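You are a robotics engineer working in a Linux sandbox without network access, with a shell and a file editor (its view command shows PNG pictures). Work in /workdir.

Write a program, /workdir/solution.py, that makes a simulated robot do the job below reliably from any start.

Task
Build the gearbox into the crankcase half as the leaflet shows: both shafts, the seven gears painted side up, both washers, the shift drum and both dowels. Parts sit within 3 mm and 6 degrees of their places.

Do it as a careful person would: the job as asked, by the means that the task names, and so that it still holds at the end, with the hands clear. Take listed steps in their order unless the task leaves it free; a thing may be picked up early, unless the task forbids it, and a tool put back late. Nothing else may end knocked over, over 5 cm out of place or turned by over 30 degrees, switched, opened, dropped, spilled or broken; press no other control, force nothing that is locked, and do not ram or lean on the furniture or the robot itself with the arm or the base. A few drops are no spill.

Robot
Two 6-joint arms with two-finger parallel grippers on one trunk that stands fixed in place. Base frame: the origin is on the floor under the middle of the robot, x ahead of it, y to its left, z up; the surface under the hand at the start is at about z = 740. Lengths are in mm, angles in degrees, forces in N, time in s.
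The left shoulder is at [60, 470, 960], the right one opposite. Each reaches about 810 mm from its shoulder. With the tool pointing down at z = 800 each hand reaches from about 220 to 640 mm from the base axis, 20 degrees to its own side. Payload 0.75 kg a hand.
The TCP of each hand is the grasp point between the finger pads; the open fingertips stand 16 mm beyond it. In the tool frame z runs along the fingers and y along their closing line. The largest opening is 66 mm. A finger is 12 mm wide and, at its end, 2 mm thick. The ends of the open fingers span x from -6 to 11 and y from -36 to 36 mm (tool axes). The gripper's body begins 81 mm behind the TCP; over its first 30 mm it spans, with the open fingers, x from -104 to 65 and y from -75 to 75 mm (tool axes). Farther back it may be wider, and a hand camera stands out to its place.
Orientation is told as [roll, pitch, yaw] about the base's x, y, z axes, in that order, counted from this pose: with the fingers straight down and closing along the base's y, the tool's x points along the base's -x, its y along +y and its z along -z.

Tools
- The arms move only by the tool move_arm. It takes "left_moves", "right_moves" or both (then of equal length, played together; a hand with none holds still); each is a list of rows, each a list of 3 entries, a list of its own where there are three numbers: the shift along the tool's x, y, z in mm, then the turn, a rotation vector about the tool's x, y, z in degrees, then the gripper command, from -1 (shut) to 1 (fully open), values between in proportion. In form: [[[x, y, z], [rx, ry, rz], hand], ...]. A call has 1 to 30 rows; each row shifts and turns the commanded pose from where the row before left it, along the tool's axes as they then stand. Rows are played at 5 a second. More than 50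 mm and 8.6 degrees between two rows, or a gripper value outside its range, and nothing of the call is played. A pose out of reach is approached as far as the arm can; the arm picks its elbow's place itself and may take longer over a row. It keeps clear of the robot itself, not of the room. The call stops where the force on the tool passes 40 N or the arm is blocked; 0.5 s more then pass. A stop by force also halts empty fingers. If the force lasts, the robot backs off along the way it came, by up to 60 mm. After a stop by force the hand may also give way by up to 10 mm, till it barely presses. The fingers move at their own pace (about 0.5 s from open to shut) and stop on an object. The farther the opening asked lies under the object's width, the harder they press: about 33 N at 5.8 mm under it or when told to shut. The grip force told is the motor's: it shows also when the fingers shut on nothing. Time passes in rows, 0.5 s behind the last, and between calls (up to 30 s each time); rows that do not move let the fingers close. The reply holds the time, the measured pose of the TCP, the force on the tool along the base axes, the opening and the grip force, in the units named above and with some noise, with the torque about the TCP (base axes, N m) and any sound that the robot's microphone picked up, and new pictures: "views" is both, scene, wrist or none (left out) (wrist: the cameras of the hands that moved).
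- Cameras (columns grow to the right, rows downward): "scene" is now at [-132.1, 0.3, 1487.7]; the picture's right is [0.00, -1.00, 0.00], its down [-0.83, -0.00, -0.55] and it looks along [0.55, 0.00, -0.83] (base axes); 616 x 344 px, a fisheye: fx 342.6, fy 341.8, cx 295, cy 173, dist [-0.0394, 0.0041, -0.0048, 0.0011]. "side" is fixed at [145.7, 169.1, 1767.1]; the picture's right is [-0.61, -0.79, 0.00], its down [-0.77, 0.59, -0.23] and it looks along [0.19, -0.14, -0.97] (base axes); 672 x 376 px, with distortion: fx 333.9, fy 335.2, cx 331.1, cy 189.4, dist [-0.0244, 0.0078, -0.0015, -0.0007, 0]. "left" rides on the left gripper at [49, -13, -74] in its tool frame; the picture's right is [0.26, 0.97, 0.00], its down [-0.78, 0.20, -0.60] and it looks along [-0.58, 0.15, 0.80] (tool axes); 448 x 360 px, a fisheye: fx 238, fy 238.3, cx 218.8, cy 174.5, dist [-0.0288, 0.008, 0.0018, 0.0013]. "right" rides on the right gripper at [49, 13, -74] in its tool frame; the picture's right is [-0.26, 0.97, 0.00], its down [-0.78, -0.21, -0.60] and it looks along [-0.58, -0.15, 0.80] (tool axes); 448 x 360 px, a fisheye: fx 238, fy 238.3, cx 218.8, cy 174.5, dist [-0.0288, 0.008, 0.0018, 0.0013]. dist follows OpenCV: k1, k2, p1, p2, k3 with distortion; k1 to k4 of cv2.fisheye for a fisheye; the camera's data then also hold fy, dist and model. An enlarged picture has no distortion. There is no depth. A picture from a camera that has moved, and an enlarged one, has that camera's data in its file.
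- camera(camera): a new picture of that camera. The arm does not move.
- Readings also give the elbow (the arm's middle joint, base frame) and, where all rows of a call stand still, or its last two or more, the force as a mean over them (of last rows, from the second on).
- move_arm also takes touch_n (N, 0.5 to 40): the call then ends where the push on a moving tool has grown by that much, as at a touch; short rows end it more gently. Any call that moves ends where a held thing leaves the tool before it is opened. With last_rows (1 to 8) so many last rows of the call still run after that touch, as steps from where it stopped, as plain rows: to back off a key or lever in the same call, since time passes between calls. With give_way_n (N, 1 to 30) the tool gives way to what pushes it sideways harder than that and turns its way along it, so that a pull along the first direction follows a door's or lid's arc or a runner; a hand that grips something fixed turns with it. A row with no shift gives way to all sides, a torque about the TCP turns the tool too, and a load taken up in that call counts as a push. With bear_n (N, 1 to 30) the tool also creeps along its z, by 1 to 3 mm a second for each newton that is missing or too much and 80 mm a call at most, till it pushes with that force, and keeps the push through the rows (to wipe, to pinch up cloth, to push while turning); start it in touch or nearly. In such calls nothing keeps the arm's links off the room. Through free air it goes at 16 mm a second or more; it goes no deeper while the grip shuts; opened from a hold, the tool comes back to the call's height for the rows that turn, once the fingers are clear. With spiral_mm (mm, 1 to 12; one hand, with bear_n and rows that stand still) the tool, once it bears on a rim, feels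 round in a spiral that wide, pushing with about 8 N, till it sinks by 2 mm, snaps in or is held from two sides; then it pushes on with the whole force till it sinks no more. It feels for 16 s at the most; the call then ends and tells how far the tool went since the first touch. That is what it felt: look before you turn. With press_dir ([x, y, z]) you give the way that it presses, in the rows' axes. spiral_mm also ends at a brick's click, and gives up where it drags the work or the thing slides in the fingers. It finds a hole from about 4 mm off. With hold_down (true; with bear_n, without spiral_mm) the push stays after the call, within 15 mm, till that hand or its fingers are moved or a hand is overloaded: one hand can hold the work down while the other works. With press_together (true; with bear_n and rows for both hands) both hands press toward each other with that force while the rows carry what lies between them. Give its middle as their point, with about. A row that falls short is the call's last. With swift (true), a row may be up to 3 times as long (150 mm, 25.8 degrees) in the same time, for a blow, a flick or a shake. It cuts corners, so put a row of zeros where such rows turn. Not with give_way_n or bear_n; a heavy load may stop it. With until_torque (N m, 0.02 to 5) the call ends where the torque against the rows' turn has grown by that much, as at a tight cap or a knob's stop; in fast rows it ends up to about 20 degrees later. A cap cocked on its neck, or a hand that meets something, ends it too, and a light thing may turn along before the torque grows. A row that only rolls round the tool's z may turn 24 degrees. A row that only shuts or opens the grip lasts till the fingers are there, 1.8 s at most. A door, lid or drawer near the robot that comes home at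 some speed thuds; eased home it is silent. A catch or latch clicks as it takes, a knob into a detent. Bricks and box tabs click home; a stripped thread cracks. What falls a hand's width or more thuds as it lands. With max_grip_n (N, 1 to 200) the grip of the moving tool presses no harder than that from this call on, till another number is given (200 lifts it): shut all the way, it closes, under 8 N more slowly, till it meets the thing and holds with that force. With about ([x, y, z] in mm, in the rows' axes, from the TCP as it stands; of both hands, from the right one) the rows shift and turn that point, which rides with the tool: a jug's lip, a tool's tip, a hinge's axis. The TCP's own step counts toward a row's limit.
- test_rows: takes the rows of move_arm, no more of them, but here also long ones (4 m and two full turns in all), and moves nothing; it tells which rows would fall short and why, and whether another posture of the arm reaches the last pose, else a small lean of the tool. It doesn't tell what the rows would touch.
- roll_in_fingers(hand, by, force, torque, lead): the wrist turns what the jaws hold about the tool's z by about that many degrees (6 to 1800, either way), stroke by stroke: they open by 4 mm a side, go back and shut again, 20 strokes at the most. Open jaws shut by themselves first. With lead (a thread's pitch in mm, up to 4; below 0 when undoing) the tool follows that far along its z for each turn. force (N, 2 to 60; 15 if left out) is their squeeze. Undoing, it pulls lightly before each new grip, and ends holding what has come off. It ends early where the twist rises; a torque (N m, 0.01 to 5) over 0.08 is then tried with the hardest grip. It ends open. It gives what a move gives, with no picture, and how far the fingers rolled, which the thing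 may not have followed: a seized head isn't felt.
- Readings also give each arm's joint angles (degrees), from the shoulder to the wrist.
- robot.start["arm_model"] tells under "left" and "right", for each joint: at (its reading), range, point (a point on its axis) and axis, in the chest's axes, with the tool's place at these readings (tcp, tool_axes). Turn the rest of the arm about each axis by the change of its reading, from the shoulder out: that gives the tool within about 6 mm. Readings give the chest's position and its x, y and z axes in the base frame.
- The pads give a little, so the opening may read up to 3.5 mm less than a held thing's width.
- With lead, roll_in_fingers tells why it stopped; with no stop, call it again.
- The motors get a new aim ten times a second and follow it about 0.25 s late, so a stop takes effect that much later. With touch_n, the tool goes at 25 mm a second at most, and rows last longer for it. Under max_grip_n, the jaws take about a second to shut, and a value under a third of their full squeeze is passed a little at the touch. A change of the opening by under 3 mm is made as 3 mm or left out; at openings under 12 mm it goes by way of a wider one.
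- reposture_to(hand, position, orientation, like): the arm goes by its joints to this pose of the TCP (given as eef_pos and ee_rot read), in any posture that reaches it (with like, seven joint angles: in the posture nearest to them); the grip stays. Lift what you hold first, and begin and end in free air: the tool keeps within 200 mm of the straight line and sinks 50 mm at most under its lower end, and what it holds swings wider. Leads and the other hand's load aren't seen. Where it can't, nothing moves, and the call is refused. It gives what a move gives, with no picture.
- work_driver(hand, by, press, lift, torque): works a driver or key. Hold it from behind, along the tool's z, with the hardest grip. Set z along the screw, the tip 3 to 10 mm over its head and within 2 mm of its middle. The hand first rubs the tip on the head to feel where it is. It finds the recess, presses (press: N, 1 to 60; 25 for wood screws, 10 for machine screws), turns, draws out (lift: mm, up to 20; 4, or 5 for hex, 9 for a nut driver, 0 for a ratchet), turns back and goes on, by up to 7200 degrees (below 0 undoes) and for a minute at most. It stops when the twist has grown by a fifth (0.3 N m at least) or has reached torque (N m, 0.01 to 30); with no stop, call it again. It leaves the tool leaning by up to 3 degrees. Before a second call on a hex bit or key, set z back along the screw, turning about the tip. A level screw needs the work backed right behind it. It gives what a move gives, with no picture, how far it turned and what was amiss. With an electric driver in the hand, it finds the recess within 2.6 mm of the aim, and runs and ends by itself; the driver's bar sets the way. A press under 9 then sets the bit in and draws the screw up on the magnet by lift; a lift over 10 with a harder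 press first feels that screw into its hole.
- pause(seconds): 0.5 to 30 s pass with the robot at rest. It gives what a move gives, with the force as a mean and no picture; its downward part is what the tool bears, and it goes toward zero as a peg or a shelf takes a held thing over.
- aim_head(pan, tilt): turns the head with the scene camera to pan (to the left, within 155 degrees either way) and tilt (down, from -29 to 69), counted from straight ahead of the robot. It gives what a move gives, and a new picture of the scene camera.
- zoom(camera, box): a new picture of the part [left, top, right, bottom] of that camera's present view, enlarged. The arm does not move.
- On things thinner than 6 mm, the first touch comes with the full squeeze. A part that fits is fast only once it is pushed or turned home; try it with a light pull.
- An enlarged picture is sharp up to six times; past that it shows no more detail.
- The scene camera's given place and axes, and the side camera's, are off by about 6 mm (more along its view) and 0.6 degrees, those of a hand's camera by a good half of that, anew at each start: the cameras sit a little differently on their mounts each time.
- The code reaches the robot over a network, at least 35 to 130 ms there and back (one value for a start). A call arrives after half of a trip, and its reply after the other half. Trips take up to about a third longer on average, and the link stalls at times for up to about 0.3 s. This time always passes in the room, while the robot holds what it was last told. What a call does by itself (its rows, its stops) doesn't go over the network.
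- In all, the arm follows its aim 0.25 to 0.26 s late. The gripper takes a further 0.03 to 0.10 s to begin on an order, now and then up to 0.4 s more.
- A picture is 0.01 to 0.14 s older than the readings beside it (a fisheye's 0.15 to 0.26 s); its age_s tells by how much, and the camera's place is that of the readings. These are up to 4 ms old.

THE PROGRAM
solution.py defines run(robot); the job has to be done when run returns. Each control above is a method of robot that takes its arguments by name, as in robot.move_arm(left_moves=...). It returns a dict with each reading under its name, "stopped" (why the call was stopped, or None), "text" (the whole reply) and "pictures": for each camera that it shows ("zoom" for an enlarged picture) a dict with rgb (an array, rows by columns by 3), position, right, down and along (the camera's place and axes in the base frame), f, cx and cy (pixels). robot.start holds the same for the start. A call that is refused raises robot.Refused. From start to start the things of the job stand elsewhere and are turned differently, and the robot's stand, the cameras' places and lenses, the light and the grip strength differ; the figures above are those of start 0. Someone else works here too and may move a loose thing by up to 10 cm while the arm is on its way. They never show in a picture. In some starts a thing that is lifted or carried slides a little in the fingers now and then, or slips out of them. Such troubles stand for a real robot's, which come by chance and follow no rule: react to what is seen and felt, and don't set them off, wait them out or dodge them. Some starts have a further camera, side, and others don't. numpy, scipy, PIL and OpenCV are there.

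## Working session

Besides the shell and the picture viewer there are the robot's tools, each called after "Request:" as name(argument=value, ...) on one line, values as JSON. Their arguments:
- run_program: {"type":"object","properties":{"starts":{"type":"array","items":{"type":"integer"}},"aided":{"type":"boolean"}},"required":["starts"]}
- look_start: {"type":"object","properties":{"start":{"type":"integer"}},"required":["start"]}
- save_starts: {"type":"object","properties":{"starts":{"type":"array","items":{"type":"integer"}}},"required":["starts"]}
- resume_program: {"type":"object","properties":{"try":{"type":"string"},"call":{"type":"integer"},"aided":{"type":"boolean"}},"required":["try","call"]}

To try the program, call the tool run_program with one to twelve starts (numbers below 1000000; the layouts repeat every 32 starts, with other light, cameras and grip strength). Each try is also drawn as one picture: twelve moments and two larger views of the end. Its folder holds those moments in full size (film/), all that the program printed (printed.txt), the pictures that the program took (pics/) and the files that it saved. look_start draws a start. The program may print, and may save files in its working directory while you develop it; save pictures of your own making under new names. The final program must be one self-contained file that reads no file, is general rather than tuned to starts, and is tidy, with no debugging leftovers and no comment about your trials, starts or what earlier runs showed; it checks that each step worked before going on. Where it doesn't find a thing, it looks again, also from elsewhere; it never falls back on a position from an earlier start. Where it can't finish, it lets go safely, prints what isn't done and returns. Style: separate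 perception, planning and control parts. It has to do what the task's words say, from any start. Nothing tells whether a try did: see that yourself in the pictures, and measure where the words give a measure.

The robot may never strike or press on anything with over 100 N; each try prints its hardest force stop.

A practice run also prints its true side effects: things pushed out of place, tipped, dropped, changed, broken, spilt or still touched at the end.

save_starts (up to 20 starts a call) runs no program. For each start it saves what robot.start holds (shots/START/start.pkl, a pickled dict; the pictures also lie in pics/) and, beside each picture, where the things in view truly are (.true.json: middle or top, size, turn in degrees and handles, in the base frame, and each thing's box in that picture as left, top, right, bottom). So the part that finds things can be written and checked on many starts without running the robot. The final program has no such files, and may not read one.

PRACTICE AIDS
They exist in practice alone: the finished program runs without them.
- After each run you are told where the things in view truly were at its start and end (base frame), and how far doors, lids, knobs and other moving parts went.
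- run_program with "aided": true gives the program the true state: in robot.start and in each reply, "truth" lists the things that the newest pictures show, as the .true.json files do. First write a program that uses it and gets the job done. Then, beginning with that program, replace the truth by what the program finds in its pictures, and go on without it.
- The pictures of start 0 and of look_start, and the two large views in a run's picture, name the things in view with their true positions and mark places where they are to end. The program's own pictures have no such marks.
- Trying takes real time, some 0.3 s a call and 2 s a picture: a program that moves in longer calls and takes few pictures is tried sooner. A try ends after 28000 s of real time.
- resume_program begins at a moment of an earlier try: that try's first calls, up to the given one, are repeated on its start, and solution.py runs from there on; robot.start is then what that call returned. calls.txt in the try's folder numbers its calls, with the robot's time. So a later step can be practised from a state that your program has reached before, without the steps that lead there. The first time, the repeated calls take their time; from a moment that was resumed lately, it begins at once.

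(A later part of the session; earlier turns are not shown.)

View /workdir/view/d3.png

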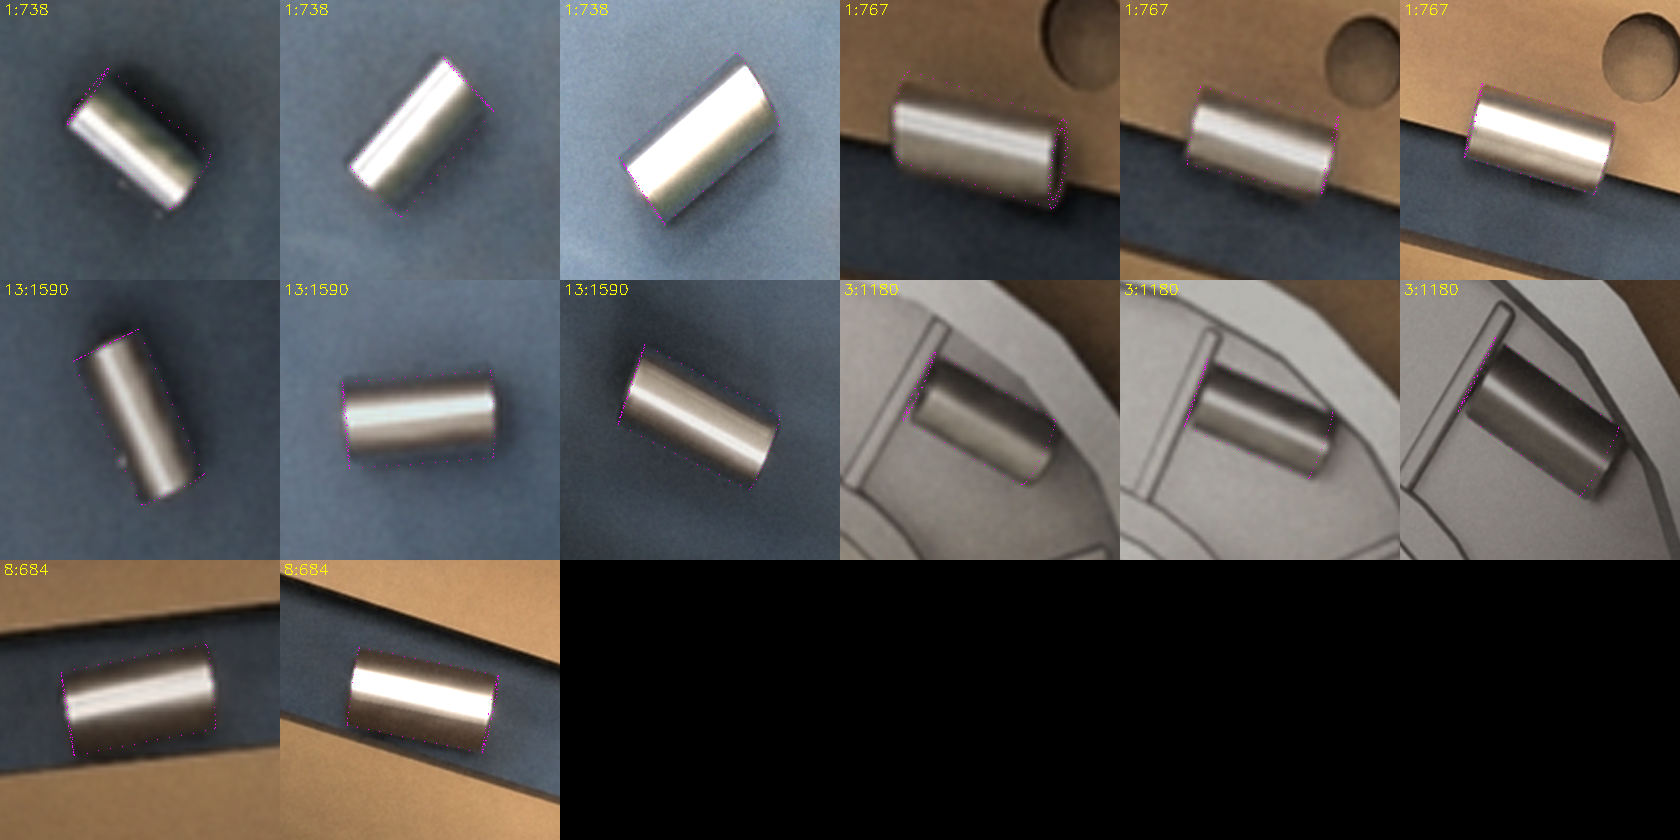

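```bash
cd /workdir; ls; wc -l src/*.py; cat src/00_head.py src/10_geometry.py src/20_models.py
```

```text
__pycache__
dev
pics
runs
shots
solution.py
src
src_old1
src_old2
src_old3
src_old4
start0
view
    18 src/00_head.py
   151 src/10_geometry.py
    88 src/20_models.py
   308 src/22_parts.py
    97 src/24_bench.py
   334 src/30_perception.py
    77 src/32_partfit.py
   228 src/34_finder.py
   331 src/40_planning.py
   213 src/50_control.py
   458 src/60_job.py
  2303 total
"""Builds the gearbox into the crankcase half, in the order of the leaflet.

The file has six parts: geometry, models, perception, planning, control and the job itself.
Lengths are in mm and angles in degrees. Unless a name says otherwise, places are given in the
bench frame: its origin lies under the main shaft's bearing, z is the height above the floor,
and the countershaft's bearing lies towards -y.
"""
import math
from dataclasses import dataclass, replace
from functools import lru_cache
from itertools import product

import cv2
import numpy as np
from scipy.ndimage import gaussian_filter1d
from scipy.spatial import ConvexHull
from scipy.spatial.transform import Rotation

# ======================================================================================
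# Geometry
# ======================================================================================

UP = np.array([0.0, 0.0, 1.0])
RAD = np.pi / 180
norm = np.linalg.norm


def unit(v):
    return v / (norm(v, axis=-1, keepdims=True) + 1e-12)


def turn(vector):
    """Rotation matrix of a rotation vector in degrees."""
    return cv2.Rodrigues(np.asarray(vector, float) * RAD)[0]


def turn_vector(R):
    return Rotation.from_matrix(R).as_rotvec(degrees=True)


def about_y(angle):
    c, s = math.cos(angle * RAD), math.sin(angle * RAD)
    return np.array([[c, 0, s], [0, 1, 0], [-s, 0, c]])


def about_z(angle):
    c, s = math.cos(angle * RAD), math.sin(angle * RAD)
    return np.array([[c, -s, 0], [s, c, 0], [0, 0, 1]])


def angle_between(a, b):
    return math.atan2(norm(np.cross(a, b)), np.dot(a, b)) / RAD


def swing(a, b):
    """The smallest rotation that takes the direction a to the direction b."""
    return turn(unit(np.cross(a, b) + [1e-10, 0, 0]) * angle_between(a, b))


def circle(count):
    """Unit vectors all round the z axis."""
    a = np.arange(count) * 2 * np.pi / count
    return np.column_stack([np.cos(a), np.sin(a), np.zeros(count)])


def grid(*axes):
    return np.stack(np.meshgrid(*axes, indexing="ij"), -1).reshape(-1, len(axes)).astype(float)


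class Pose:
    """A place and an orientation, or a row of them. Small changes are 6-vectors in mm and degrees."""

    def __init__(self, p=(0, 0, 0), R=np.eye(3)):
        self.p, self.R = np.array(p, float), R

    def __matmul__(self, other):
        return Pose(self.p + (self.R @ other.p[..., None])[..., 0], self.R @ other.R)

    def __getitem__(self, index):
        return Pose(self.p[index], self.R[index])

    @property
    def axis(self):
        return self.R[..., 2]

    def inverse(self):
        return Pose(-self.p @ self.R, self.R.T)

    def apply(self, points):
        return np.asarray(points, float) @ self.R.T + self.p

    def local(self, points):
        return (np.asarray(points, float) - self.p) @ self.R

    def along(self, distance):
        return self.p + self.axis * distance

    def shifted(self, shift):
        return Pose(self.p + shift, self.R)

    def raised(self, height):
        return Pose(self.p + np.multiply.outer(height, UP), self.R)

    def nudged(self, change):
        return Pose(self.p + change[:3], turn(change[3:]) @ self.R)

    def change_to(self, other):
        return np.concatenate([other.p - self.p, turn_vector(other.R @ self.R.T)])

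    def towards(self, other, share):
        return self.nudged(self.change_to(other) * share)


FINGERS_DOWN = np.diag([-1.0, 1.0, -1.0])
SIDES = {"left": 1, "right": -1}
SHOULDER = np.array([60.0, 470.0, 960.0])
UPPER_ARM = np.array([59.55, 0.0, 300.0])
FOREARM = 300.0
WRIST_TO_TCP = 199.7
JOINT_LOW = np.array([-124.0, -64.0, 18.0, -154.0, 10.0, -172.0])
JOINT_HIGH = np.array([154.0, 70.0, 164.0, 154.0, 124.0, 172.0])
JOINT_STIFFNESS = np.array([43, 220, 200, 10, 37, 10]) * 1000 * RAD**2  # N mm a square degree


def shoulder(hand):
    return SHOULDER * [1, SIDES[hand], 1]


def forward(hand, q):
    """The tool's pose at these joint angles, with each joint's axis and pivot (base frame)."""
    s = SIDES[hand]
    waist = about_z(-s * q[0])
    upper = waist @ about_y(q[1])
    fore = upper @ about_y(q[2])
    rolled = fore @ about_z(-s * q[3])
    bent = rolled @ about_y(q[4])
    root = shoulder(hand)
    elbow = root + upper @ UPPER_ARM
    wrist = elbow + fore[:, 2] * FOREARM
    tool = Pose(wrist + bent[:, 2] * WRIST_TO_TCP, bent @ about_z(-s * q[5]))
    axes = [-s * UP, waist[:, 1], waist[:, 1], -s * fore[:, 2], rolled[:, 1], -s * bent[:, 2]]
    return tool, np.array(axes), np.array([root, root, elbow, elbow, wrist, wrist])


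def inverse(hand, tool):
    """Joint angles (elbow up) for a tool pose in the base frame. If it is too far, they pass the limits."""
    s = SIDES[hand]
    x, y, z = (tool.along(-WRIST_TO_TCP) - shoulder(hand)).T
    reach, upper = np.hypot(x, y), norm(UPPER_ARM)
    bend = np.arccos(np.clip((reach**2 + z**2 - upper**2 - FOREARM**2) / (2 * upper * FOREARM), -1, 1))
    rise = np.arctan2(reach, z) - np.arctan2(FOREARM * np.sin(bend), upper + FOREARM * np.cos(bend))
    crank, azimuth = math.atan2(UPPER_ARM[0], UPPER_ARM[2]), np.arctan2(y, x)
    forearm = Rotation.from_euler("ZY", np.stack([azimuth, rise + bend], -1)).as_matrix()
    xs, ys, zs = (forearm.swapaxes(-1, -2) @ tool.R).T
    return np.degrees([-s * azimuth, rise - crank, bend + crank, -s * np.arctan2(zs[1], zs[0]),
                       np.arccos(np.clip(zs[2], -1, 1)), -s * np.arctan2(ys[2], -xs[2])]).T


def within_limits(q, margin=0.0):
    return ((q > JOINT_LOW + margin) & (q < JOINT_HIGH - margin)).all(-1)


def tool_turn(heading, tilt):
    """Fingers down, hand camera behind them as seen along the heading, then tilted forward.

    The closing line of the fingers stays level."""
    return about_z(heading) @ about_y(-tilt) @ FINGERS_DOWN


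# ======================================================================================
# Models: the crankcase, the bench round it, the parts and the gripper
# ======================================================================================

BRIGHTER = np.ones(3) / math.sqrt(3)
ANY_CONTRAST = np.zeros(3)


class Edges:
    """Points on the edges of a thing. Towards `across` the colour changes by `contrast`.

    A contrast is a direction in red, green and blue, or a pair of them if either may show."""

    def __init__(self, points, tangents, across, contrast):
        self.points, self.tangents, self.across = points, tangents, across
        self.contrast = np.broadcast_to(contrast, (len(points), 2, 3))

    def __len__(self):
        return len(self.points)

    def __getitem__(self, keep):
        return Edges(self.points[keep], self.tangents[keep], self.across[keep], self.contrast[keep])

    def placed(self, pose):
        return Edges(pose.apply(self.points), self.tangents @ pose.R.T, self.across @ pose.R.T,
                     self.contrast)

    @staticmethod
    def join(pieces):
        return Edges(*(np.vstack([getattr(piece, name) for piece in pieces])
                       for name in ("points", "tangents", "across", "contrast")))

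    @staticmethod
    def ring(centre, radius, contrast, count):
        """A level circle whose outside differs from its inside by `contrast`."""
        out = circle(count)
        return Edges(np.array(centre) + out * radius, np.cross(UP, out), out, contrast)

    @staticmethod
    def line(start, end, across, contrast, count):
        share = (np.arange(count)[:, None] + 0.5) / count
        ones = np.ones((count, 1))
        return Edges(start + (end - start) * share, unit(end - start) * ones, across * ones, contrast)


MAT_Z, BOARD_Z, BEARING_Z, RIM_Z, RACK_Z = 740.0, 759.0, 781.7, 802.2, 760.2
MAIN_BEARING, COUNTER_BEARING, DRUM_BEARING = (0.0, 0.0), (0.0, -38.8), (38.04, -78.05)
BIG_BEARING = (0.04, 64.13)
DOWEL_BOSSES = [(-61.16, 104.1), (-68.2, -111.11)]
LUGS = [(12.02, 132.38), (66.14, 88.16), (75.22, 16.02), (80.03, -54.04), (19.96, -118.19),
        (-73.24, 41.05), (-76.18, -39.0)]
RIM_WIDTH = 6.51
RIM = np.array([
    (14.9, 124.0), (19.4, 122.5), (31.6, 117.0), (42.9, 108.1), (53.9, 93.7), (59.8, 78.8),
    (62.2, 59.6), (67.6, 7.0), (71.3, -76.3), (71.1, -85.5), (66.7, -94.5), (63.1, -99.4),
    (56.0, -106.5), (47.0, -109.1), (38.5, -109.9), (-40.9, -109.7), (-48.3, -108.9),
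    (-54.1, -105.7), (-59.3, -101.6), (-63.3, -96.1), (-67.3, -89.1), (-67.4, -81.5),
    (-65.5, 25.0), (-61.8, 61.9), (-59.4, 79.7), (-53.5, 93.6), (-43.4, 107.5), (-30.9, 117.4),
    (-17.5, 123.1), (-13.1, 124.2), (1.4, 125.9)])


def case_edges():
    """The edges of the crankcase by which a camera finds its own place."""
    pieces = []
    for centre, outer, inner in [(MAIN_BEARING, 15.43, 10.29), (COUNTER_BEARING, 15.43, 10.29),
                                 (DRUM_BEARING, 13.93, 8.71)]:
        pieces += [Edges.ring((*centre, BEARING_Z), outer, BRIGHTER, 24),
                   Edges.ring((*centre, BEARING_Z), inner, -BRIGHTER, 16)]
    pieces.append(Edges.ring((*BIG_BEARING, 784.9), 12.67, BRIGHTER, 16))
    for centres, z, outer, inner in [(LUGS, 802.04, 6.34, 2.69), (DOWEL_BOSSES, 801.7, 10.04, 5.32)]:
        for centre in centres:
            ring = Edges.ring((*centre, z), outer, -BRIGHTER, 20)
            depth = [cv2.pointPolygonTest(RIM.astype(np.float32), tuple(p[:2]), True) for p in ring.points]
            pieces += [ring[np.array(depth) < -RIM_WIDTH - 1], Edges.ring((*centre, z), inner, BRIGHTER, 10)]
    eyes = np.array(LUGS + DOWEL_BOSSES)
    corners = np.column_stack([RIM, np.full(len(RIM), RIM_Z)])
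    for start, end in zip(corners, np.roll(corners, -1, 0)):
        out, count = np.cross(UP, unit(end - start)), max(1, round(norm(end - start) / 6))
        for line in (Edges.line(start, end, out, BRIGHTER, count),
                     Edges.line(start + out * RIM_WIDTH, end + out * RIM_WIDTH, out, -BRIGHTER, count)):
            pieces.append(line[norm(line.points[:, None, :2] - eyes, axis=2).min(1) > 11])
    return Edges.join(pieces)


CASE_EDGES = case_edges()
CASE_MIDDLE = np.array([0.0, 5.0, 795.0])
```

```bash
cd /workdir; cat src/22_parts.py src/24_bench.py
```

```text
@dataclass(frozen=True)
class Colour:
    """A range of hues (degrees), of saturations (per cent) and of brightness (0 to 255)."""
    hue: tuple = (0, 360)
    saturation: tuple = (0, 100)
    brightness: tuple = (0, 1000)

    def shows(self, hsv):
        hue, saturation, brightness = np.moveaxis(hsv, -1, 0)
        return (((hue - self.hue[0]) % 360 <= self.hue[1] - self.hue[0])
                & (saturation * 100 >= self.saturation[0]) & (saturation * 100 <= self.saturation[1])
                & (brightness >= self.brightness[0]) & (brightness <= self.brightness[1]))


WHITE = Colour(saturation=(0, 18), brightness=(160, 1000))
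STEEL = (Colour(saturation=(0, 10)), Colour((-20, 70), (0, 33)))
DARK_STEEL = (Colour(saturation=(0, 12), brightness=(0, 135)), Colour((-20, 70), (0, 33), (0, 135)))
STEEL_WEIGHT = 7.0e-5  # N a cubic mm


@dataclass(frozen=True)
class Grip:
    """A place to pinch a part: the height on it, its width there, and how bad the place is.

    For a thin rim, the fingertips are first set down on what lies at the height `ledge`.
    gaps are the openings to try on the way there, on each side."""
    height: float
    width: float
    cost: float = 0.0
    ledge: float = None
    gaps: tuple = (7, 3.5)


class Shape:
    """A turned part. In its own frame z runs along the axis, up from the end that goes in first.

    profile: (z, outer radius) pairs. rings: (z, radius, contrast outwards, side) of the circles
    that show on it, where side is 1 or -1 if only the half towards or away from the eye is sharp.
    flanks: (z from, z to, radius, contrast) of the stretches whose outline shows.
    marks: (z, radius) of circles on it that have one of its colours.
    details: (pixels a mm, rings), the finer rings that show in their stead from that scale on.
    back: the same part as it looks from below, if that is different."""

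    def __init__(self, profile, bore, rings, flanks, grips, marks, colours, details=(np.inf, ()), teeth=None, back=None):
        self.teeth, self.back = teeth, back
        self.heights, self.radii = np.array(profile, float).T
        self.detail_scale, self.details = details
        self.bore, self.rings, self.flanks, self.grips, self.colours = bore, rings, flanks, grips, colours
        self.marks = np.vstack([circle(12) * radius + UP * z for z, radius in marks])
        self.length, self.radius = self.heights[-1], self.radii.max()
        self.middle = UP * self.length / 2
        self.slender = bool(self.length > 2 * self.radius)
        self.skin = self.surface(1.0)
        self.hull = self.surface(4.0)
        radii = np.interp(np.arange(0.25, self.length, 0.5), self.heights, self.radii)
        self.weight = np.pi * (radii**2 - bore**2).sum() * 0.5 * STEEL_WEIGHT

    def surface(self, spacing):
        outline = [(0, 0), *zip(self.heights, self.radii), (self.length, 0)]
        points = []
        for a, b in zip(outline, outline[1:]):
            for z, radius in np.linspace(a, b, int(math.dist(a, b) / spacing) + 2):
                points.append(circle(int(2 * np.pi * radius / spacing) + 1) * radius + UP * z)
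        return np.vstack(points)

    def contains(self, points, margin):
        z, radius = points[..., 2], np.hypot(points[..., 0], points[..., 1])
        return ((z > -margin) & (z < self.length + margin) & (radius > self.bore - margin)
                & (radius < np.interp(z, self.heights, self.radii) + margin))

    def hides(self, points, eye, margin):
        """Which points this part keeps from the eye; all in the part's own frame."""
        rays, size = unit(eye - points), math.hypot(self.radius, self.length / 2) + 2
        nearest = ((self.middle - points) * rays).sum(1)
        close = norm(points + rays * nearest[:, None] - self.middle, axis=1) < size
        steps = nearest[close, None] + np.arange(-size, size, 0.8)
        inside = self.contains(points[close, None] + rays[close, None] * steps[..., None], margin)
        close[close] = (inside & (steps > 0.5)).any(1)
        return close

    def side(self, eye):
        """The part as it looks from this place in its own frame."""
        return self.back if self.back and eye[2] < self.length / 2 else self

    def edges(self, eye, scale=0.0):
        """The edges that show from this place in the part's own frame."""
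        if self.side(eye) is not self:
            return self.back.edges(eye, scale)
        towards, distance = unit(eye * [1, 1, 0] + [1e-9, 0, 0]), max(math.hypot(*eye[:2]), 1e-6)
        pieces = []
        for z, radius, contrast, side in self.rings if scale < self.detail_scale else self.details:
            ring = Edges.ring((0, 0, z), radius, contrast, int(24 + 1.5 * radius))
            facing = unit((eye - ring.points) * [1, 1, 0])
            pieces.append(ring[side * (ring.across * facing).sum(1) > -0.1])
        for low, high, radius, contrast in self.flanks:
            if distance > 1.5 * radius:
                for sign in (1, -1):
                    out = about_z(sign * math.acos(radius / distance) / RAD) @ towards
                    pieces.append(Edges.line(out * radius + UP * low, out * radius + UP * high, out,
                                             contrast, int((high - low) / 2) + 2))
        edges = Edges.join(pieces)
        return edges[~self.hides(edges.points, eye, -0.35)]

    def features(self, eye, scale=0.0):
        """The edges, and points on the teeth: these tell that it is a gear, but not just where it is."""
        edges = self.edges(eye, scale)
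        if self.teeth:
            facing = np.abs((self.teeth.across * unit(eye - self.teeth.points)).sum(1)) < 0.75
            long_enough = np.abs((self.teeth.tangents * unit(eye - self.teeth.points)).sum(1)) < 0.87
            edges = Edges.join([edges, self.teeth[facing & long_enough & ~self.hides(self.teeth.points, eye, -0.35)]])
        return edges

    def marks_seen(self, eye):
        return self.marks[~self.hides(self.marks, eye, -0.35)]

    def halo(self, eye):
        """Points a little outside the outline that the part has from this place."""
        edges = self.edges(eye)
        points = edges.points + edges.across * 2.5
        if self.teeth:
            points = circle(24) * (self.radius + 2.5) + self.middle
        return points[~self.hides(points + unit(points - eye) * 200, eye, 1.0)]


def gear(diameter, paint, colour):
    """paint is the hub's red, green and blue; the white gear's hub has no painted ring round it."""
    tips, paint = diameter / 2, np.array(paint, float)
    profile = [(0, tips), (11.9, tips), (12, 11.6), (14.5, 11.6), (15, 11.1)]
    hub = [(14.5, 11.6, ANY_CONTRAST, -1), (12, 11.6, ANY_CONTRAST, 1)]
    if colour is WHITE:
        rings = [(15, 8.78, BRIGHTER, 1), (15, 11.6, -BRIGHTER, 0), (12, 8.78, BRIGHTER, -1)]
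        details = [*hub, (15, 11.1, ANY_CONTRAST, 1), (15, 9.3, ANY_CONTRAST, -1), (14.5, 8.78, BRIGHTER, 1)]
    else:
        tinge = unit(paint - paint.mean())
        rings = [(14.7, 8.9, (unit(paint), tinge), 1), (12, 14.6, -tinge, 0), (12, 8.78, (unit(paint), tinge), -1)]
        details = rings + hub + [(12, tips - 3.4, ANY_CONTRAST, 0)] * (tips > 20.7)
    grips = [Grip(8, diameter), Grip(12, diameter, 2.0)] + [Grip(13, 23.2, 3.0, 12, (3,))] * (tips > 16)
    out = circle(int(diameter))
    teeth = Edges.join([Edges(out * radius + UP * z, tangents, np.cross(UP, out), ANY_CONTRAST)
                        for z, radius, tangents in [(0, tips - 1.5, out), (11.9, tips - 1.5, out), (6, tips, out * 0 + UP)]])
    back = Shape(profile, 8.78, [(0, 8.78, ANY_CONTRAST, 0), (14.5, 8.78, ANY_CONTRAST, -1)], [], grips,
                 [(0, 9.8), (0, tips - 3.7), (6, tips)], STEEL, teeth=teeth)
    return Shape(profile, 8.78, rings, [], grips, [(15, 10.2)], (colour,), (5.0, details), teeth, back)


BRASS = np.array([(0.57, 0.42, -0.71), (0.25, 0.22, 0.12)])
BLUER_OR_BRIGHTER = unit(np.array([(-0.6, 0.1, 0.9), (1, 1, 1)]))
BLUER_OR_DARKER = unit(np.array([(-0.9, -0.2, 0.6), (-1, -0.9, -0.7)]))
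GEARS = {"red": gear(56, (190, 40, 30), Colour((-15, 13), (38, 100))),
         "yellow": gear(49, (215, 185, 30), Colour((41, 70), (48, 100))),
         "green": gear(42, (35, 135, 50), Colour((95, 160), (28, 100))),
         "blue": gear(36, (45, 100, 205), Colour((205, 235), (44, 100), (110, 1000))),
         "white": gear(27, (200, 200, 200), WHITE),
         "orange": gear(34, (215, 115, 30), Colour((14, 40), (50, 100), (120, 1000))),
         "purple": gear(41, (120, 55, 160), Colour((255, 315), (25, 100)))}
MAIN_SHAFT = Shape(
    [(0, 6), (1.5, 7.5), (15.9, 7.5), (16, 12), (30, 12), (30.1, 10.3), (33, 10.3), (33.1, 8.5),
     (87, 8.5), (89, 7.5), (116.5, 7.5), (118, 6)], 0,
    [(118, 5.95, ANY_CONTRAST, 1), (116.4, 7.55, ANY_CONTRAST, 0), (112, 7.6, BRIGHTER, 1),
     (100, 7.65, -BRIGHTER, 1), (1.5, 7.5, ANY_CONTRAST, 1)],
    [(36, 85, 8.45, ANY_CONTRAST), (91, 116, 7.6, ANY_CONTRAST), (2, 15, 7.5, ANY_CONTRAST)],
    [Grip(47, 17), Grip(62, 17, 0.2), Grip(78, 17, 0.4)],
    [(118, 3), (106, 7.5), (94, 7.5)], STEEL)
COUNTERSHAFT = Shape(
    [(0, 6), (1.5, 7.5), (15.9, 7.5), (16, 12.5), (18, 12.5), (18.1, 8.5), (87, 8.5), (89, 7.5),
     (100.5, 7.5), (102, 6)], 0,
    [(102, 5.95, ANY_CONTRAST, 1), (100.4, 7.55, ANY_CONTRAST, -1), (99.5, 7.6, -BRIGHTER, 1),
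     (92, 7.65, BRIGHTER, 1), (18, 12.3, ANY_CONTRAST, 0), (1.5, 7.5, ANY_CONTRAST, 1)],
    [(21, 85, 8.45, ANY_CONTRAST), (91, 99, 7.6, ANY_CONTRAST), (2, 15, 7.5, ANY_CONTRAST)],
    [Grip(45, 17), Grip(60, 17, 0.2), Grip(76, 17, 0.4)],
    [(102, 3), (96, 7.5), (18, 10.5)], STEEL)
WASHER = Shape(
    [(0, 13.65), (2, 13.65)], 9.15,
    [(0.2, 13.65, -BRASS, 1), (1.9, 13.65, -BRASS, -1), (1.9, 9.15, BRASS, 1), (0.2, 9.15, BRASS, -1)],
    [], [Grip(1, 27.3, ledge=0)], [(2, 11.4)], (Colour((36, 70), (8, 70)), Colour(saturation=(0, 25), brightness=(160, 1000))))
DOWEL = Shape(
    [(0, 4.5), (0.5, 4.95), (19.5, 4.95), (20, 4.5)], 3.95,
    [(20, 3.95, BRIGHTER, 0), (20, 4.95, BLUER_OR_DARKER, 0), (0.5, 4.95, ANY_CONTRAST, 1)],
    [(1, 19, 4.95, ANY_CONTRAST)], [Grip(17, 9.9), Grip(20.5, 9.9, 2.0)],
    [(20, 4.2), (16, 4.95), (10, 4.95), (4, 4.95)], STEEL,
    (5.0, [(20, 3.95, ANY_CONTRAST, 0), (20, 4.45, ANY_CONTRAST, 0), (19.45, 4.95, ANY_CONTRAST, 1),
           (0.55, 4.95, ANY_CONTRAST, 1)]))
DRUM = Shape(
    [(0, 5), (1, 6), (13.9, 6), (14, 16.5), (15, 17.5), (73, 17.5), (74, 16.5), (74.1, 9), (90, 9), (91, 8)], 0,
    [(91, 8.3, ANY_CONTRAST, 0), (73.5, 17.2, ANY_CONTRAST, 0), (14.5, 17.3, ANY_CONTRAST, 1)],
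    [(16, 72, 17.45, BLUER_OR_BRIGHTER), (76, 89, 8.95, ANY_CONTRAST), (1, 13, 6, BLUER_OR_BRIGHTER)],
    [Grip(57, 35), Grip(44, 35, 0.2)],
    [(20, 17.5), (36, 17.5), (52, 17.5), (68, 17.5), (74.1, 13), (84, 9), (91, 5)], DARK_STEEL,
    (2.8, [(91, 7.95, ANY_CONTRAST, 0), (90, 8.95, ANY_CONTRAST, 0), (74, 16.45, ANY_CONTRAST, 0),
           (73, 17.45, ANY_CONTRAST, 0), (74.1, 9, ANY_CONTRAST, 1), (15, 17.45, BLUER_OR_BRIGHTER, 1)]))


@dataclass
class Seat:
    """Where a part rests. On its way down it meets the seat with its origin at the height `mouth`.

    Gears and washers go over the part `carrier`."""
    pose: Pose
    mouth: float
    carrier: object = None

    @property
    def depth(self):
        return self.mouth - self.pose.p[2]


class Part:
    """A part of the gearbox, where it belongs and where it was last seen."""

    def __init__(self, name, shape, place, height, mouth, carrier=None):
        self.name, self.shape = name, shape
        self.seat = Seat(Pose((*place, height)), mouth, carrier)
        self.pose = self.last_seen = None
        self.fitted = False

    @property
    def middle(self):
        return self.pose.apply(self.shape.middle)

    def hides(self, points, eye):
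        if self.pose is None:
            return np.zeros(len(points), bool)
        return self.shape.hides(self.pose.local(points), self.pose.local(eye), 1.0)


def gearbox():
    """All parts in the order of the leaflet."""
    foot = BEARING_Z - 15.6
    main = Part("main shaft", MAIN_SHAFT, MAIN_BEARING, foot, BEARING_Z)
    counter = Part("countershaft", COUNTERSHAFT, COUNTER_BEARING, foot, BEARING_Z)

    def threaded(name, shape, shaft, height):
        return Part(name, shape, shaft.seat.pose.p[:2], foot + height, foot + shaft.shape.length, shaft)

    stacks = [(counter, 18.1, ("red", "yellow", "green", "blue")), (main, 33.2, ("white", "orange", "purple"))]
    return [main, counter,
            *(threaded(f"{colour} gear", GEARS[colour], shaft, lowest + 15.25 * k)
              for shaft, lowest, colours in stacks for k, colour in enumerate(colours)),
            threaded("countershaft's washer", WASHER, counter, 79),
            threaded("main shaft's washer", WASHER, main, 79),
            Part("shift drum", DRUM, DRUM_BEARING, BEARING_Z - 14, BEARING_Z),
            Part("left dowel", DOWEL, DOWEL_BOSSES[0], RIM_Z - 8, RIM_Z),
            Part("right dowel", DOWEL, DOWEL_BOSSES[1], RIM_Z - 8, RIM_Z)]


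OPEN = 66.0
FINGERTIP = 16.3
PINCH = np.array([2.5, 0.0, 11.0])


class Block:
    """A convex piece of the gripper between two rectangles, each (z, x from, x to, y from, y to)."""

    def __init__(self, near, far, spacing):
        near, far = np.array(near, float), np.array(far, float)
        corners = [(x, y, r[0]) for r in (near, far) for x in r[1:3] for y in r[3:5]]
        self.planes = np.unique(ConvexHull(corners).equations.round(6), axis=0)
        points, layers = [], np.linspace(near, far, int(abs(far[0] - near[0]) / spacing) + 2)
        for k, (z, *sides) in enumerate(layers):
            xs, ys = (np.linspace(a, b, int((b - a) / spacing) + 2) for a, b in (sides[:2], sides[2:]))
            layer = grid(xs, ys, [z])
            rim = np.isin(layer[:, 0], sides[:2]) | np.isin(layer[:, 1], sides[2:])
            points.append(layer[rim | (k == 0)])
        self.points = np.vstack(points)

    def hides(self, points, eye, margin):
        start = points @ self.planes[:, :3].T + self.planes[:, 3] - margin
        end = self.planes[:, :3] @ eye + self.planes[:, 3] - margin
        crossing = start / (start - end + 1e-12)
        enter = np.where(start > 0, np.where(end > 0, 2, crossing), 0).max(1)
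        leave = np.where((start <= 0) & (end > 0), crossing, 1).min(1)
        return enter < leave


FINGER = [Block((FINGERTIP, -3.3, 8.3, 0.6, 2.2), (-5, -11, 12.5, 1.8, 11.3), 2.0),
          Block((-5, -11, 12.5, 1.8, 11.3), (-42, -27, 21, 4, 27), 4.0),
          Block((-44, -29, 28, 4, 30), (-81, -29, 28, 4, 32), 8.0)]
HOUSING = [Block((-81, -32, 32, -75, 75), (-115, -32, 32, -75, 75), 9.0),
           Block((-72, 35, 65, -28, 28), (-111, 30, 65, -28, 28), 9.0),
           Block((-85, -104, -55, -25, 25), (-140, -104, -30, -25, 25), 9.0),
           Block((-115, -40, 40, -40, 40), (-230, -40, 40, -40, 40), 14.0)]
FINGER_POINTS = np.vstack([block.points for block in FINGER])
HOUSING_POINTS = np.vstack([block.points for block in HOUSING])


@lru_cache(200)
def gripper_points(width, closing_to=OPEN):
    """Points all over the gripper at this opening, and on its fingertips as they close (tool frame)."""
    finger = np.vstack([FINGER_POINTS + [0, width / 2, 0],
                        *(FINGER[0].points[::2] + [0, y, 0] for y in np.arange(closing_to / 2, width / 2, 2.5))])
    return np.vstack([finger, finger * [1, -1, 1], HOUSING_POINTS])


@dataclass
class Fingers:
    """The fingers, as something that stands in the camera's way."""
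    tool: Pose
    width: float

    def hides(self, points, eye):
        hidden = np.zeros(len(points), bool)
        for sign in (1, -1):
            local, seen_from = (self.tool.local(p) * [1, sign, 1] - [0, self.width / 2, 0] for p in (points, eye))
            for block in FINGER:
                hidden |= block.hides(local, seen_from, 0.0)
        return hidden


FURNITURE = [  # x from, x to, y from, y to, top
    (-85, 86, -128, 143, BOARD_Z),  # the board under the crankcase
    (-43, 113, -257, -161, RACK_Z),  # the shafts' rack
    (-91, -59, -257, -161, 750.4),  # the dowels' rack
    (-158, -110, -186.6, -181, 747), (-158, -110, -236.6, -231, 747),  # the washers' rails
    (-24, 205, -900, -300, 753), (10, 195, -900, -328, 790),  # the wiring board and what is on it
    (-175, -70, -900, -352, 753), (-70, -35, -900, -368, 753),  # its leads
    (222, 420, -900, -352, 1000)]  # its card
SHAFT_HOLES = [Seat(Pose((85.0, -188.8, 744)), RACK_Z), Seat(Pose((35.0, -238.8, 744)), RACK_Z)]
RACK_HOLES = {MAIN_SHAFT: SHAFT_HOLES, COUNTERSHAFT: SHAFT_HOLES, DRUM: [Seat(Pose((-15.1, -188.8, 746)), RACK_Z)]}
MAT = (-213, 240, -400, 298)  # the part of it that is searched
CASE_FLOOR_Z = 780.0
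LEAFLET_WIDTH, LEAFLET_DEPTH = 420.0, 195.0
LEAFLET_SLOPE = np.array([134.0, 0.0, 265.0])  # from the sheet's foot to its top
PLATFORM = (-400, 182, -720, 720, 835)  # the robot's own, in the base frame


class Relief:
    """The height of everything over the bench, on a grid."""
    STEP = 1.25
    CORNER = np.array([-480.0, -900.0])
    CELLS = (760, 1280)
    MARGINS = (0, 1.5, 3, 6, 10, 18)

    def __init__(self, heights):
        self.heights = heights
        self.grown = {0: heights}

    @classmethod
    def of_bench(cls, base):
        """The fixed things. base is the robot's base frame in the bench frame."""
        relief = cls(np.full(cls.CELLS, MAT_Z, np.float32))
        for *sides, top in FURNITURE:
            relief.fill(rectangle(*sides), top)
        relief.fill(base.apply(rectangle(*PLATFORM[:4])), PLATFORM[4])
        rim = np.column_stack([RIM, np.zeros(len(RIM))])
        outward = np.cross(UP, unit(np.roll(rim, -1, 0) - np.roll(rim, 1, 0)))
        relief.fill(rim + outward * RIM_WIDTH, RIM_Z)
        relief.fill(rim, CASE_FLOOR_Z)
        for centres, radius, top in [(LUGS, 6.3, RIM_Z), (DOWEL_BOSSES, 10, RIM_Z), ([BIG_BEARING], 32, 785)]:
            for centre in centres:
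                relief.fill(circle(24) * radius + (*centre, 0), top)
        return relief

    def fill(self, corners, top):
        cells = (corners[:, :2] - self.CORNER) / self.STEP
        cv2.fillPoly(self.heights, [np.round(cells[:, ::-1] * 16).astype(np.int32)], float(top), shift=4)
        self.grown = {0: self.heights}

    def add_leaflet(self, foot):
        for x in np.arange(-2, LEAFLET_DEPTH, 3):
            top = MAT_Z + LEAFLET_SLOPE[2] * min(1, (x + 7) / LEAFLET_SLOPE[0])
            self.fill(foot.apply(rectangle(x, x + 4, -LEAFLET_WIDTH / 2 - 3, LEAFLET_WIDTH / 2 + 3)), top)

    def cells(self, points):
        index = np.round((points[..., :2] - self.CORNER) / self.STEP).astype(int)
        return tuple(np.clip(index[..., k], 0, self.CELLS[k] - 1) for k in (0, 1))

    def with_points(self, points):
        heights = self.heights.copy()
        np.maximum.at(heights, self.cells(points), points[:, 2])
        return Relief(heights)

    def with_parts(self, parts):
        skins = [part.pose.apply(part.shape.skin) for part in parts if part.pose is not None]
        return self.with_points(np.vstack([np.zeros((0, 3)), *skins]))

    def widened(self, margin):
        """The greatest height within the margin of each cell; the least if the margin is below 0."""
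        if margin not in self.grown:
            disc = cv2.getStructuringElement(cv2.MORPH_ELLIPSE, (2 * round(abs(margin) / self.STEP) + 1,) * 2)
            self.grown[margin] = (cv2.dilate if margin > 0 else cv2.erode)(self.heights, disc)
        return self.grown[margin]

    def height(self, points, margin=0):
        return self.widened(margin)[self.cells(points)]

    def clearance(self, points, wariness):
        """The widest margin that all these points keep; -1 if one of them touches.

        wariness is the share of the margin that each point has to keep downwards as well."""
        kept, cells = -1, self.cells(points)
        for margin in self.MARGINS:
            if (points[:, 2] - wariness * margin < self.widened(margin)[cells] - 0.3).any():
                break
            kept = margin
        return kept

    def hides(self, points, eye):
        march = points[:, None] + unit(eye - points)[:, None] * np.arange(4.0, 100.0, 3.0)[:, None]
        return (march[..., 2] < self.height(march) - 2).any(1)


def rectangle(x_from, x_to, y_from, y_to):
    return np.array([(x_from, y_from, 0), (x_to, y_from, 0), (x_to, y_to, 0), (x_from, y_to, 0)], float)
```

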